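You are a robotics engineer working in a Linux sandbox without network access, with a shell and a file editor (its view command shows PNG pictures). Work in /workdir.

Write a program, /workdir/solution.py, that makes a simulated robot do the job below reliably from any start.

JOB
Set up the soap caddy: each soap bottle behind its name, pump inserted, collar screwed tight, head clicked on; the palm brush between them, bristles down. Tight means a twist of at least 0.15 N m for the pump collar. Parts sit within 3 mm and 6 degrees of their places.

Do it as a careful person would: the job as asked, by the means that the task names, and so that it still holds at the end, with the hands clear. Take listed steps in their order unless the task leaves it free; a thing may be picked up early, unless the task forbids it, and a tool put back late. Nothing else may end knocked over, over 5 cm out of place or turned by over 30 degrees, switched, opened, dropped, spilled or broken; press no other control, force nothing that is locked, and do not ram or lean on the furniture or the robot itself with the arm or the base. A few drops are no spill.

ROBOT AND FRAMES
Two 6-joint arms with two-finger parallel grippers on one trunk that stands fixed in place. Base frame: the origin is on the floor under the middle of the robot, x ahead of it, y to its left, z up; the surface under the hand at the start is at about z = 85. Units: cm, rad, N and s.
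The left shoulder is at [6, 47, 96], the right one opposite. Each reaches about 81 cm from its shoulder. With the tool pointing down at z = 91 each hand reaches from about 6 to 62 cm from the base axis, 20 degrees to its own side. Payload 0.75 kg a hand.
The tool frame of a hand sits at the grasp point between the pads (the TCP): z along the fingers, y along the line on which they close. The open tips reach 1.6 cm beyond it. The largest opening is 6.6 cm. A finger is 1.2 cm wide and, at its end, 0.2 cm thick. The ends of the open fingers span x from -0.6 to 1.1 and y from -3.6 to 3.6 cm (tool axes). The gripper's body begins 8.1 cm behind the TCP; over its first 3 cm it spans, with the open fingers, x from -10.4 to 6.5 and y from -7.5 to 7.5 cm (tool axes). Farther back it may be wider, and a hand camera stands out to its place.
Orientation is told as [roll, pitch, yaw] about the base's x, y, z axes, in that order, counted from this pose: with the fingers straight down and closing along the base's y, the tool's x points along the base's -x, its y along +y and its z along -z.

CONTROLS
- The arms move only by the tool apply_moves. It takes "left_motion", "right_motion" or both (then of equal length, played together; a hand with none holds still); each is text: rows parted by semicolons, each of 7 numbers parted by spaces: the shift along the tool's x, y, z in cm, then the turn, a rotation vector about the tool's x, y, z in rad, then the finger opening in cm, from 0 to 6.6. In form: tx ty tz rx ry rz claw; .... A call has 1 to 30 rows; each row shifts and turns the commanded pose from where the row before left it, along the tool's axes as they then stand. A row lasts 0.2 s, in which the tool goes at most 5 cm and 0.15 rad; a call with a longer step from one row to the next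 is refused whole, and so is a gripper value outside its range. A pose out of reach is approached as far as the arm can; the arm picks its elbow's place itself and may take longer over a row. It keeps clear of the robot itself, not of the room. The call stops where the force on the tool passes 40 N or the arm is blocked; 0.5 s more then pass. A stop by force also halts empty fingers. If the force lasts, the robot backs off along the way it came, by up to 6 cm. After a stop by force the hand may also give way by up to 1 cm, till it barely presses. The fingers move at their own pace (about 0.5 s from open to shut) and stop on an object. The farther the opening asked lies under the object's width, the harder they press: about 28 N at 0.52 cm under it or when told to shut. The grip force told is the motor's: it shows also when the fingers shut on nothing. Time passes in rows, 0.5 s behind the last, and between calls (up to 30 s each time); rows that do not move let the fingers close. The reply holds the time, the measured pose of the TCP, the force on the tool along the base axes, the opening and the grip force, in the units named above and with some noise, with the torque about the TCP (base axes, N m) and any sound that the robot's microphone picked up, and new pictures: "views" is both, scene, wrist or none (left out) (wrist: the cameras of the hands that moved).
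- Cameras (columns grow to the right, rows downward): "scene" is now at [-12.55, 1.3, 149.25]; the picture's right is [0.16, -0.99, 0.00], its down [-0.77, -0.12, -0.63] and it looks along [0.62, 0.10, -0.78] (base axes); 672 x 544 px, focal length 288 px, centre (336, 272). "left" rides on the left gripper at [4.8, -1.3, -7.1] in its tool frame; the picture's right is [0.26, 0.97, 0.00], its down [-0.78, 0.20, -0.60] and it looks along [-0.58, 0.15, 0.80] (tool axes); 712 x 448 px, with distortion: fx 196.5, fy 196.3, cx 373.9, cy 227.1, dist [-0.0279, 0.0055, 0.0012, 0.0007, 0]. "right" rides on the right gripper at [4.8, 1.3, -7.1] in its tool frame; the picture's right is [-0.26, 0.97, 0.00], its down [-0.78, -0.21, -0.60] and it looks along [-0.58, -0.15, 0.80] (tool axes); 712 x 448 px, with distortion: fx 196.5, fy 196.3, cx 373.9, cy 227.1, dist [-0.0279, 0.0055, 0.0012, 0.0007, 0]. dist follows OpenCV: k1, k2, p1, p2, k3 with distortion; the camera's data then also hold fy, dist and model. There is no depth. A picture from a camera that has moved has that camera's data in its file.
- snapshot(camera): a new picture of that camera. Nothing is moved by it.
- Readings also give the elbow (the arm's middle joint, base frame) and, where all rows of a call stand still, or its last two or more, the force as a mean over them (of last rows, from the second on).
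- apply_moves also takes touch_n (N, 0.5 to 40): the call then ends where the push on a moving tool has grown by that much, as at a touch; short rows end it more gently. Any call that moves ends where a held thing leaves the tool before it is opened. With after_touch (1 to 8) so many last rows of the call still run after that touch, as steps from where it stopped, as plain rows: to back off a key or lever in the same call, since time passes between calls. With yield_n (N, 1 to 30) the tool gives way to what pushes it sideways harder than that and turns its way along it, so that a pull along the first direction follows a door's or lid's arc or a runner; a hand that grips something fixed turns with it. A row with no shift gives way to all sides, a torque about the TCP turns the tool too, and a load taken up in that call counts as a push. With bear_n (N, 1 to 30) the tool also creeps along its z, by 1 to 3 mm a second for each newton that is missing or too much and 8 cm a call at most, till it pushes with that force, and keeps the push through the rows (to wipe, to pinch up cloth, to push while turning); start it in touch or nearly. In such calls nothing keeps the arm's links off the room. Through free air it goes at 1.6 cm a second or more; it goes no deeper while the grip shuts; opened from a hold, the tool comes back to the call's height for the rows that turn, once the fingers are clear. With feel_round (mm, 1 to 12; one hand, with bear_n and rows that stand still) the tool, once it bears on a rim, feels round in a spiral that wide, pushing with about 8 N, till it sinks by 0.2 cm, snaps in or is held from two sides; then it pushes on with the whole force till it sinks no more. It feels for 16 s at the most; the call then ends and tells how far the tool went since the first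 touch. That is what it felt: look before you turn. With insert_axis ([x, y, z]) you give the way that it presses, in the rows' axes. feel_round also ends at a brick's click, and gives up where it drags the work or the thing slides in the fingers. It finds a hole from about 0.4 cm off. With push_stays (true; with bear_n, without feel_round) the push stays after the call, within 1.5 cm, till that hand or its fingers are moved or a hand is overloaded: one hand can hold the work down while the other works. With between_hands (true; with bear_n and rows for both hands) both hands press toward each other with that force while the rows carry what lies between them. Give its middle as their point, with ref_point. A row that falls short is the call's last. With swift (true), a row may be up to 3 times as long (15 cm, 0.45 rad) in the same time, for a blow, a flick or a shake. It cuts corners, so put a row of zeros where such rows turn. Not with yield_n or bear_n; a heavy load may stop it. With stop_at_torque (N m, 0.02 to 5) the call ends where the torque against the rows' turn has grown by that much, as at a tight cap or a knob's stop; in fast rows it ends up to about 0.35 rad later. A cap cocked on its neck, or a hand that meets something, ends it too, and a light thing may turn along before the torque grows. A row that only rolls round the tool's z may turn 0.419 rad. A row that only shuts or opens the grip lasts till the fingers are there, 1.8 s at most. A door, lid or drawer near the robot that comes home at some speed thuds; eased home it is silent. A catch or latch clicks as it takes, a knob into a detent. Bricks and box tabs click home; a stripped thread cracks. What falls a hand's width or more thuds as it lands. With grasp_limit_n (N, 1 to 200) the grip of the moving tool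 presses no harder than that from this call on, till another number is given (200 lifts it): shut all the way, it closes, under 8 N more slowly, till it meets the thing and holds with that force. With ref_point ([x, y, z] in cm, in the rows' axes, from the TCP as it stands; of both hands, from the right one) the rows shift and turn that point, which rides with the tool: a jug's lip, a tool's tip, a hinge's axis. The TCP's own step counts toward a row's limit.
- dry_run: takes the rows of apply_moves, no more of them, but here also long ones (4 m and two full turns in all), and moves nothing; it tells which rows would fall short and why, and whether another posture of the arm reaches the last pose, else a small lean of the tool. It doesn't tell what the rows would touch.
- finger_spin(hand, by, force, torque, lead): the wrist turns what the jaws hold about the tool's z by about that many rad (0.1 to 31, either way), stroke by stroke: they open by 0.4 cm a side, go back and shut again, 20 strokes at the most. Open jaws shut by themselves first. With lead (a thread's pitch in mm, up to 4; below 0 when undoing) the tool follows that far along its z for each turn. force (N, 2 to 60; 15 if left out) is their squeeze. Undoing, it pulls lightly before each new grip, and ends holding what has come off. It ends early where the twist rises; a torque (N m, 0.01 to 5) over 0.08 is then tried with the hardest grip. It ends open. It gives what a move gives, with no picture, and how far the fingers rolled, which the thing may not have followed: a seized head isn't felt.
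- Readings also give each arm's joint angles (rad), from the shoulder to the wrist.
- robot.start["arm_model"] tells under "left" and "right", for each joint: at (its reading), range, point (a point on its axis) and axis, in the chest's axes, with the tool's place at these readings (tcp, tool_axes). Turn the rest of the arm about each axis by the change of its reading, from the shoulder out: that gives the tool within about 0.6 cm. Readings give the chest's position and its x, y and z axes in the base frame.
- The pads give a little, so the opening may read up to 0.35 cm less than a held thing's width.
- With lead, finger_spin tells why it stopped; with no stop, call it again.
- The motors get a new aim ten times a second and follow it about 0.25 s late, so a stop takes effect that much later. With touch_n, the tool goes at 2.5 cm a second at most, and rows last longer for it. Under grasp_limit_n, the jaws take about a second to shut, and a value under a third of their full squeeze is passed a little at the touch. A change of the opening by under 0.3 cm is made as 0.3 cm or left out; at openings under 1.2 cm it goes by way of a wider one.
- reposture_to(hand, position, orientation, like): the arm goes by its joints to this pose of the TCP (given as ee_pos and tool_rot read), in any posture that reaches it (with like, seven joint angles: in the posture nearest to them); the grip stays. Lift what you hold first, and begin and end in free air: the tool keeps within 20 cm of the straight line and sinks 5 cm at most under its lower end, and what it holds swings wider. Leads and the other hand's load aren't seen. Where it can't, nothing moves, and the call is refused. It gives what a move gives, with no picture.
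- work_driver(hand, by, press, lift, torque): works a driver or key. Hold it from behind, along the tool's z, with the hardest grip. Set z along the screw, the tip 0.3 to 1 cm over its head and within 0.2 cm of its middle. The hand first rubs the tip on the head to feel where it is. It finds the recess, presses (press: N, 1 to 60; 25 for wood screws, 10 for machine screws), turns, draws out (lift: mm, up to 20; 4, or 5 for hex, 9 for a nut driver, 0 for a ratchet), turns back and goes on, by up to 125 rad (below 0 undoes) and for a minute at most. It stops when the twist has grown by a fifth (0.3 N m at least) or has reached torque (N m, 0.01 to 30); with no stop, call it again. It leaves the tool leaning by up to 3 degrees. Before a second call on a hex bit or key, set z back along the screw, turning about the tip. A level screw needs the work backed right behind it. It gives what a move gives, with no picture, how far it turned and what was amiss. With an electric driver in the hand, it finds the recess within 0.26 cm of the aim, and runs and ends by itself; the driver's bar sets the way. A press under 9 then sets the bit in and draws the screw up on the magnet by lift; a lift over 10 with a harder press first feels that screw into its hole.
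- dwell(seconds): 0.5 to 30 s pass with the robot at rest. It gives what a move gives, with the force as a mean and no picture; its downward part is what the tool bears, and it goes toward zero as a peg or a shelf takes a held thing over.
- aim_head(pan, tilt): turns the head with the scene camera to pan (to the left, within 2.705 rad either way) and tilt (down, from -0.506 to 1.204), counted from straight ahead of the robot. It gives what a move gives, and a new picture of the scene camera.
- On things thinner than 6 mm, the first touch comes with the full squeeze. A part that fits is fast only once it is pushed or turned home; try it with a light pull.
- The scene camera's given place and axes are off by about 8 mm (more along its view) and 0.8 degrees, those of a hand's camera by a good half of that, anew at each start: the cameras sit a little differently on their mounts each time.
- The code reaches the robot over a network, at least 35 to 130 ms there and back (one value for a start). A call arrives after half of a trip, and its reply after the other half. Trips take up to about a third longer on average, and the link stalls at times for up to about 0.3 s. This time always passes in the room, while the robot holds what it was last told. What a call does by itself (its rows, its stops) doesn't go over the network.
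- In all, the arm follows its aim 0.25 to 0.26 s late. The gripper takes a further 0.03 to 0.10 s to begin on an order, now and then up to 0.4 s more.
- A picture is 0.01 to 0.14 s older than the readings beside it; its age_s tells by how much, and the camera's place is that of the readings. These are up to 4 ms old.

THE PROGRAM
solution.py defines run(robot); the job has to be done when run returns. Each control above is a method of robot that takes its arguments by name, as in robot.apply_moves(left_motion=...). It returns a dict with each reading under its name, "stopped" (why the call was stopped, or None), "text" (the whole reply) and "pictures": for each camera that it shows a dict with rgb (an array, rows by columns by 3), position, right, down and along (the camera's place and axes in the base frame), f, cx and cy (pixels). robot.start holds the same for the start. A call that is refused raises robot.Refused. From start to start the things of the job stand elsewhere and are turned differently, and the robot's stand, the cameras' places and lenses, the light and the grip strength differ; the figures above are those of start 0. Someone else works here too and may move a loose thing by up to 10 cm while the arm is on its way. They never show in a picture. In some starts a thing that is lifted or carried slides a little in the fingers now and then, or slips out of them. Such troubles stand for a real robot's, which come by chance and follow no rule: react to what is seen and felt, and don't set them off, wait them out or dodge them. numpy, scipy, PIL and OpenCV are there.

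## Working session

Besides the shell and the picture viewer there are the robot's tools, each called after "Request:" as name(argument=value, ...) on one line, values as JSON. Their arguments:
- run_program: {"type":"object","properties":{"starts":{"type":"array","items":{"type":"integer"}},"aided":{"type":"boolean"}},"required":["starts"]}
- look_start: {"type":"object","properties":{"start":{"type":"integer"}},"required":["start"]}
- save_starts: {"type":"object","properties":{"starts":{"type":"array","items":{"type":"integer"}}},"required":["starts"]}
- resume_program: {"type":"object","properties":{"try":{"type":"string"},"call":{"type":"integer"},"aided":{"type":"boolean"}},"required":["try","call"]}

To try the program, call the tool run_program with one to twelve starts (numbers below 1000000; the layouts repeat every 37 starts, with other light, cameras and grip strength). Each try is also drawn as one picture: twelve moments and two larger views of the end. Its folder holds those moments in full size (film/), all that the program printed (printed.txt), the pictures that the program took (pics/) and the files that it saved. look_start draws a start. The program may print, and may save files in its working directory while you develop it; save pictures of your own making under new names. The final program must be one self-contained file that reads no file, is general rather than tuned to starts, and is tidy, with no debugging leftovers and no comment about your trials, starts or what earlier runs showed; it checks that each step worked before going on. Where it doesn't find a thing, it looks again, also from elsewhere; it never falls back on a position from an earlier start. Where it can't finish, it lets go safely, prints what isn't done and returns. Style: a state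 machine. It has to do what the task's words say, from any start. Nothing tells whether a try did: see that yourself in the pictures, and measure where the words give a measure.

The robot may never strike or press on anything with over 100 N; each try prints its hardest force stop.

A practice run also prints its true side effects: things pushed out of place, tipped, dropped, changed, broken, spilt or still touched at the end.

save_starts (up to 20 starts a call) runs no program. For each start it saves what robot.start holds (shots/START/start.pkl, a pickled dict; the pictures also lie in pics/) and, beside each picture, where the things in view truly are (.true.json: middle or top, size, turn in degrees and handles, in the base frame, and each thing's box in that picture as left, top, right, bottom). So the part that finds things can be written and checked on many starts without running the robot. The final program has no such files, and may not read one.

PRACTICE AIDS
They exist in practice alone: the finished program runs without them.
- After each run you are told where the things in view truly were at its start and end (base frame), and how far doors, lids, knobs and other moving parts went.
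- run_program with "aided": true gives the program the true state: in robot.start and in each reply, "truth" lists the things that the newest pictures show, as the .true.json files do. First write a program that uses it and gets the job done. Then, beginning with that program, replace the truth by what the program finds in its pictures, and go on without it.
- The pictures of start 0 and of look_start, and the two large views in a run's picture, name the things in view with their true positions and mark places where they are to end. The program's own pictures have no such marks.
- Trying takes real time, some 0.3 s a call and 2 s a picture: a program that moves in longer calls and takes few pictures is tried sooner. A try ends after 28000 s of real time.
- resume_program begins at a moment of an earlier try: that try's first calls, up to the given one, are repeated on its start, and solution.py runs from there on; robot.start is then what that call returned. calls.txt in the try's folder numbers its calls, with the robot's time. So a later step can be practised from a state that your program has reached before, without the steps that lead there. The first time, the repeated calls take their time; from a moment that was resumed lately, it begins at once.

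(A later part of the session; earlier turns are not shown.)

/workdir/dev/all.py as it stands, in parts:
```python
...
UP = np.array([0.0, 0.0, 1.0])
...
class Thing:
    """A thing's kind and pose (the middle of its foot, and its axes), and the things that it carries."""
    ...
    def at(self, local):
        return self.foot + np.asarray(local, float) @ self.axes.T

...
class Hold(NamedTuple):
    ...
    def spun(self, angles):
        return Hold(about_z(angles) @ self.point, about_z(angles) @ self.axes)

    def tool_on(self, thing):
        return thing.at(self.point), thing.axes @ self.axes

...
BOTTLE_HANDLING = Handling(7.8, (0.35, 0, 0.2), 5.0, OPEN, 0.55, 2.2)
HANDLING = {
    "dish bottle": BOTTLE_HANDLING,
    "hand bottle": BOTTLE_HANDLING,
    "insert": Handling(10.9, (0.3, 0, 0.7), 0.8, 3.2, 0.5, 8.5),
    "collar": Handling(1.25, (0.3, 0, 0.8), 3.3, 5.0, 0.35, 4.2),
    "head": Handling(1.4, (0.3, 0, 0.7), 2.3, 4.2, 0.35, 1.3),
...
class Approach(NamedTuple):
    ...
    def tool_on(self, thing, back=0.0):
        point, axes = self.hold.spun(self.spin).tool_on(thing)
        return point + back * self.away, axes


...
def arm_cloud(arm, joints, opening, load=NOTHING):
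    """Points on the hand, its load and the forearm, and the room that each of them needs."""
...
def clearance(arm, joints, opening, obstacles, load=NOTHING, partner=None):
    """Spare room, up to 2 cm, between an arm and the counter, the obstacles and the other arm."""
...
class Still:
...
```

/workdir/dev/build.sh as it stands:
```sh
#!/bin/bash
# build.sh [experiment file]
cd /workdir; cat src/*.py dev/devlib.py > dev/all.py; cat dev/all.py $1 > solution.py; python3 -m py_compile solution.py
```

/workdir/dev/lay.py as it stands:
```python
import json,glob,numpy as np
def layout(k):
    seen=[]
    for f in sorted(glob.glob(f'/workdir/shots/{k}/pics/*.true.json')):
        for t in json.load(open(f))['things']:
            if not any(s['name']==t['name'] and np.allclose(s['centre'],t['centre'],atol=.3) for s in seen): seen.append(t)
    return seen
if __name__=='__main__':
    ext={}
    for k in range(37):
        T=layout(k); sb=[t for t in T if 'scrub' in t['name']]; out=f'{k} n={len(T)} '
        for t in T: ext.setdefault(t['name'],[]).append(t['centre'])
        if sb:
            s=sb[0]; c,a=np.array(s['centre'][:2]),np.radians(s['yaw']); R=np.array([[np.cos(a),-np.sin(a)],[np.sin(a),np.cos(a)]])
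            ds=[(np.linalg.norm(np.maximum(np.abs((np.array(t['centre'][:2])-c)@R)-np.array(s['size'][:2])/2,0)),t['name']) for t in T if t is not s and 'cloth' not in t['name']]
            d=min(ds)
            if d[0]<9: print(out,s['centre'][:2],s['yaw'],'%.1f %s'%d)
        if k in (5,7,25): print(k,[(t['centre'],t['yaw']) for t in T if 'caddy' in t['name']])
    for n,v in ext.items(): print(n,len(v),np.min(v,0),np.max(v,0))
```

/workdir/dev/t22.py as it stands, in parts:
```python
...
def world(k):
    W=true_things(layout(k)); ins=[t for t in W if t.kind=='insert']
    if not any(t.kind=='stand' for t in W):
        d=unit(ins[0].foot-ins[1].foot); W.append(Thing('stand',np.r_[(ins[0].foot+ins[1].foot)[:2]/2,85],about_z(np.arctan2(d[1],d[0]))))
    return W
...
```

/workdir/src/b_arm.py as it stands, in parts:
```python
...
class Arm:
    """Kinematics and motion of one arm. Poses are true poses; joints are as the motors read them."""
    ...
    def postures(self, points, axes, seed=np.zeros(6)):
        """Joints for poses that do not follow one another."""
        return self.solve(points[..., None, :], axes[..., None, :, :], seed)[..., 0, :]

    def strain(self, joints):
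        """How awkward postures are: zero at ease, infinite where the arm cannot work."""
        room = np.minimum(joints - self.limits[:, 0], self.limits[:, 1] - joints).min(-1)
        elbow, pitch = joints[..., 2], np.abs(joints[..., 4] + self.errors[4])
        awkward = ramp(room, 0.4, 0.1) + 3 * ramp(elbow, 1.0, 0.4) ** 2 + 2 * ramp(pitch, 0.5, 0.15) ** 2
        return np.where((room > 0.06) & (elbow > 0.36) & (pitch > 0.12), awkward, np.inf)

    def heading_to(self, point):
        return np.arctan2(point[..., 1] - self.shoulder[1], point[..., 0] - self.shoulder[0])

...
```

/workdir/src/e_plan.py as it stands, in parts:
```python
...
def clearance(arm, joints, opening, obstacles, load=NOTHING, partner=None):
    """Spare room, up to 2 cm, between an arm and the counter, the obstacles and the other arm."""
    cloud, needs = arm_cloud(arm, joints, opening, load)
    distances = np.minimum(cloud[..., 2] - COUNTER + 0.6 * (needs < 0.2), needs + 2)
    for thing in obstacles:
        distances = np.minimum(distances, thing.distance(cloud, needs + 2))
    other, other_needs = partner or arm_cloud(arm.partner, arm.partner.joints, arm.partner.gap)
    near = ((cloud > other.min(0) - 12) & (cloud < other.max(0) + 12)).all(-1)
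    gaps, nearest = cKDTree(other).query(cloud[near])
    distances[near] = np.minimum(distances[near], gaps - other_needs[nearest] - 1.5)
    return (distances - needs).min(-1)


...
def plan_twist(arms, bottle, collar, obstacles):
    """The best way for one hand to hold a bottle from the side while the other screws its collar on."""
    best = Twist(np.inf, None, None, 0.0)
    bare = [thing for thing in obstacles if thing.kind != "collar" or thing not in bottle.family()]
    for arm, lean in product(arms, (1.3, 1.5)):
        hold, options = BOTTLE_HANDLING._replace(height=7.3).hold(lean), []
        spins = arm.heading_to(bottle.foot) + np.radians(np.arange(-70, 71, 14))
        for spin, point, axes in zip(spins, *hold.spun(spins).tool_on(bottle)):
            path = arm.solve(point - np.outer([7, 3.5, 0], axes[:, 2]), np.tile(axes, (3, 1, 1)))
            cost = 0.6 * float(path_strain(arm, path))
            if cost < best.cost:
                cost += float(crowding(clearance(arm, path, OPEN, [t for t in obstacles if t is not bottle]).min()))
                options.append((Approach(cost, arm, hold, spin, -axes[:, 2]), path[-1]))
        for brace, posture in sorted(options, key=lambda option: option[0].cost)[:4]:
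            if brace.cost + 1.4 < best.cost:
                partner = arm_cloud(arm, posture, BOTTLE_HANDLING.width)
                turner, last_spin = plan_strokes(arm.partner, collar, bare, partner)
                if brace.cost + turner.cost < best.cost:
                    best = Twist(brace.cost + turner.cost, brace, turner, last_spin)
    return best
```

```bash
cd /workdir/dev; cat > t23.py <<'E'
from t22 import *
k=int(sys.argv[1]); hole=int(sys.argv[2])
st=pickle.load(open(f'../shots/{k}/start.pkl','rb')); arms=[Arm(Still(st),n) for n in('left','right')]; arms[0].partner,arms[1].partner=arms[1],arms[0]
W=world(k); cad=[t for t in W if t.kind=='caddy'][0]; h=cad.at([hole*7.5,0,.8]); b=Thing('dish bottle',h); c=Thing('collar',h+10.5*UP); i=Thing('insert',h+3.1*UP)
W=[t for t in W if t.kind!='dish bottle']+[i]
L,R=arms
for helper in (R,L):
  wk=helper.partner
  for hl,off in ((1.5,0),(1.5,-.5*helper.side)):
    hold=BOTTLE_HANDLING._replace(height=7.3).hold(hl); q=helper.postures(*hold.spun(helper.heading_to(h)+off).tool_on(b)); P=arm_cloud(helper,q,5.)
    print(helper.name,off,'helper strain',helper.strain(q),q,clearance(helper,q,6.6,W,partner=arm_cloud(wk,np.zeros(6),6.6)))
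    spins=wk.heading_to(h)+np.radians(np.arange(100,-101,-20))
    for lean in (0.3,.55,.8,1.0):
        qq=wk.postures(*HANDLING['collar'].hold(lean).spun(spins).tool_on(c))
        print('  ',lean,wk.strain(qq).round(1),clearance(wk,qq,5,W+[b],partner=P).round(1))
E
python3 t23.py 1 -1
```

```text
right 0 helper strain 0.1401672191881912 [ 1.035  0.864  1.273  0.    -0.496  0.   ] -1.1723600357742463
   0.3 [0. 0. 0. 0. 0. 0. 0. 0. 0. 0. 0.] [-1.9 -1.6 -2.3 -2.3 -1.3 -0.6 -0.2 -0.   0.2  0.4  0.2]
   0.55 [0. 0. 0. 0. 0. 0. 0. 0. 0. 0. 0.] [-2.4 -2.3 -2.1 -2.4 -1.5 -0.   0.  -0.1  0.   0.5  0. ]
   0.8 [0.  0.  0.  0.  0.  0.6 0.  0.  0.  0.  0. ] [-2.5 -2.7 -2.2 -2.5 -1.6  0.3  0.2 -0.1 -0.   0.4 -0. ]
   1.0 [0.3 0.  0.  0.  0.1 inf 0.1 0.  0.  0.  0.3] [-2.4 -2.5 -2.4 -2.1 -1.3 -0.   0.  -0.1 -0.   0.3 -0. ]
right 0.5 helper strain 0.5250922983939047 [ 0.86   0.979  1.037 -1.16  -0.748  0.978] -1.1723600357742605
   0.3 [0. 0. 0. 0. 0. 0. 0. 0. 0. 0. 0.] [-1.9 -1.9 -2.5 -1.2 -0.3 -0.1 -0.   0.3  0.3  0.  -0.1]
   0.55 [0. 0. 0. 0. 0. 0. 0. 0. 0. 0. 0.] [-2.4 -2.2 -2.1 -1.   0.3 -0.1 -0.1  0.2  0.3 -0.1 -0.1]
   0.8 [0.  0.  0.  0.  0.  0.6 0.  0.  0.  0.  0. ] [-2.5 -2.4 -2.  -0.5  0.2 -0.  -0.1  0.1  0.2 -0.1 -0.1]
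   1.0 [0.3 0.  0.  0.  0.1 inf 0.1 0.  0.  0.  0.3] [-2.5 -2.6 -1.8 -1.   0.1  0.1 -0.1  0.1  0.1 -0.   0. ]
left 0 helper strain 0.0 [ 0.716  0.355  2.35   0.    -1.064  0.   ] -0.8607686423344647
   0.3 [inf inf inf inf inf inf inf inf inf inf inf] [2.  2.  2.  2.  2.  1.9 1.4 1.5 0.6 1.3 2. ]
   0.55 [inf inf inf inf inf inf inf inf inf inf inf] [ 2.   2.   1.1 -0.  -1.  -1.2 -1.5 -0.7 -0.5  0.1  2. ]
   0.8 [inf inf inf inf inf  2. inf inf inf inf inf] [ 2.   2.  -0.4 -0.6  0.1  0.3 -1.5 -1.2 -1.2 -0.8  1.2]
   1.0 [inf inf inf inf 0.3 0.1 0.3 inf inf inf inf] [ 2.   2.  -0.6 -0.4  0.  -0.  -1.3 -2.  -2.1 -1.9  0.8]
left -0.5 helper strain 0.0 [ 0.416  0.423  2.201 -0.899 -1.153  0.399] -1.8211136852026037
   0.3 [inf inf inf inf inf inf inf inf inf inf inf] [2. 2. 2. 2. 2. 2. 2. 2. 2. 2. 2.]
   0.55 [inf inf inf inf inf inf inf inf inf inf inf] [ 2.   2.   1.4  0.4  0.6 -0.2 -0.5 -0.1  1.7  2.   2. ]
   0.8 [inf inf inf inf inf  2. inf inf inf inf inf] [ 2.   2.   0.1 -0.5 -0.1 -0.   0.2 -0.5  0.2  2.   2. ]
   1.0 [inf inf inf inf 0.3 0.1 0.3 inf inf inf inf] [ 2.   2.  -0.   0.1 -0.1  0.1  0.1 -1.  -0.8  1.8  2. ]
```

```bash
cd /workdir; sed -i 's/gaps - other_needs\[nearest\] - 1.5)/gaps - 1.8 * other_needs[nearest] - 0.2)/; s/for arm, lean in product(arms, (1.3, 1.5)):/for arm, lean in product(arms, (1.1, 1.25, 1.4)):/' src/e_plan.py; cd dev; bash build.sh; export OMP_NUM_THREADS=1; python3 t22.py | awk '{print $1,$5,$10,$NF}' | paste - - - 
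```

```text
0 TL0.8:60/6 TR1.0:35/10 3s	1 TL0.6:100/5 TR1.0:55/7 3s	2 TL0.8:65/5 TR0.8:50/5 3s
3 TL0.8:80/6 TL0.8:55/5 3s	4 TL0.8:90/5 TR0.8:70/5 3s	5 TL0.8:75/6 TR1.0:30/9 3s
6 T--XX-- T--XX-- 2s	7 TL0.8:65/5 TR0.8:60/6 3s	8 TL0.8:90/6 TR1.0:40/8 3s
9 TL0.8:80/5 TR0.8:55/7 3s	10 TL0.8:85/5 TR1.0:55/6 3s	11 TL0.8:95/5 TR0.8:65/5 3s
12 TL0.8:85/6 TL0.8:115/3 3s	13 TL0.8:85/6 TR1.0:40/9 3s	14 TL0.8:45/11 TR1.0:30/12 3s
15 TL0.8:80/4 TL0.8:45/7 3s	16 TL0.8:85/6 TR0.8:50/6 3s	17 T--XX-- TL0.8:45/7 2s
18 T--XX-- TL0.8:40/9 2s	19 TL0.8:85/5 TL0.8:105/3 4s	20 TL0.8:90/6 TR1.0:45/7 3s
21 TL0.8:80/5 TR0.8:60/5 3s	22 T--XX-- TL0.8:70/4 3s	23 TL0.8:75/4 TL0.8:95/3 3s
24 TL0.8:100/5 TR0.8:65/5 3s	25 TL0.8:75/4 TL0.8:95/4 3s	26 TL0.8:80/5 TR1.0:50/5 3s
27 TR0.8:80/4 TR0.8:65/4 3s	28 TL0.8:75/6 TR1.0:30/10 3s	29 TL0.8:65/4 TR0.8:45/6 3s
30 T--XX-- TR1.0:30/10 2s	31 TL0.8:90/6 TR1.0:35/8 3s	32 TL0.8:70/4 TR1.0:45/7 3s
33 TL0.8:70/5 TR0.8:65/5 4s	34 TL1.0:65/5 TR1.0:40/7 3s	35 T--XX-- TL0.8:40/10 2s
36 TL0.8:60/5 TR0.8:50/6 3s		
```

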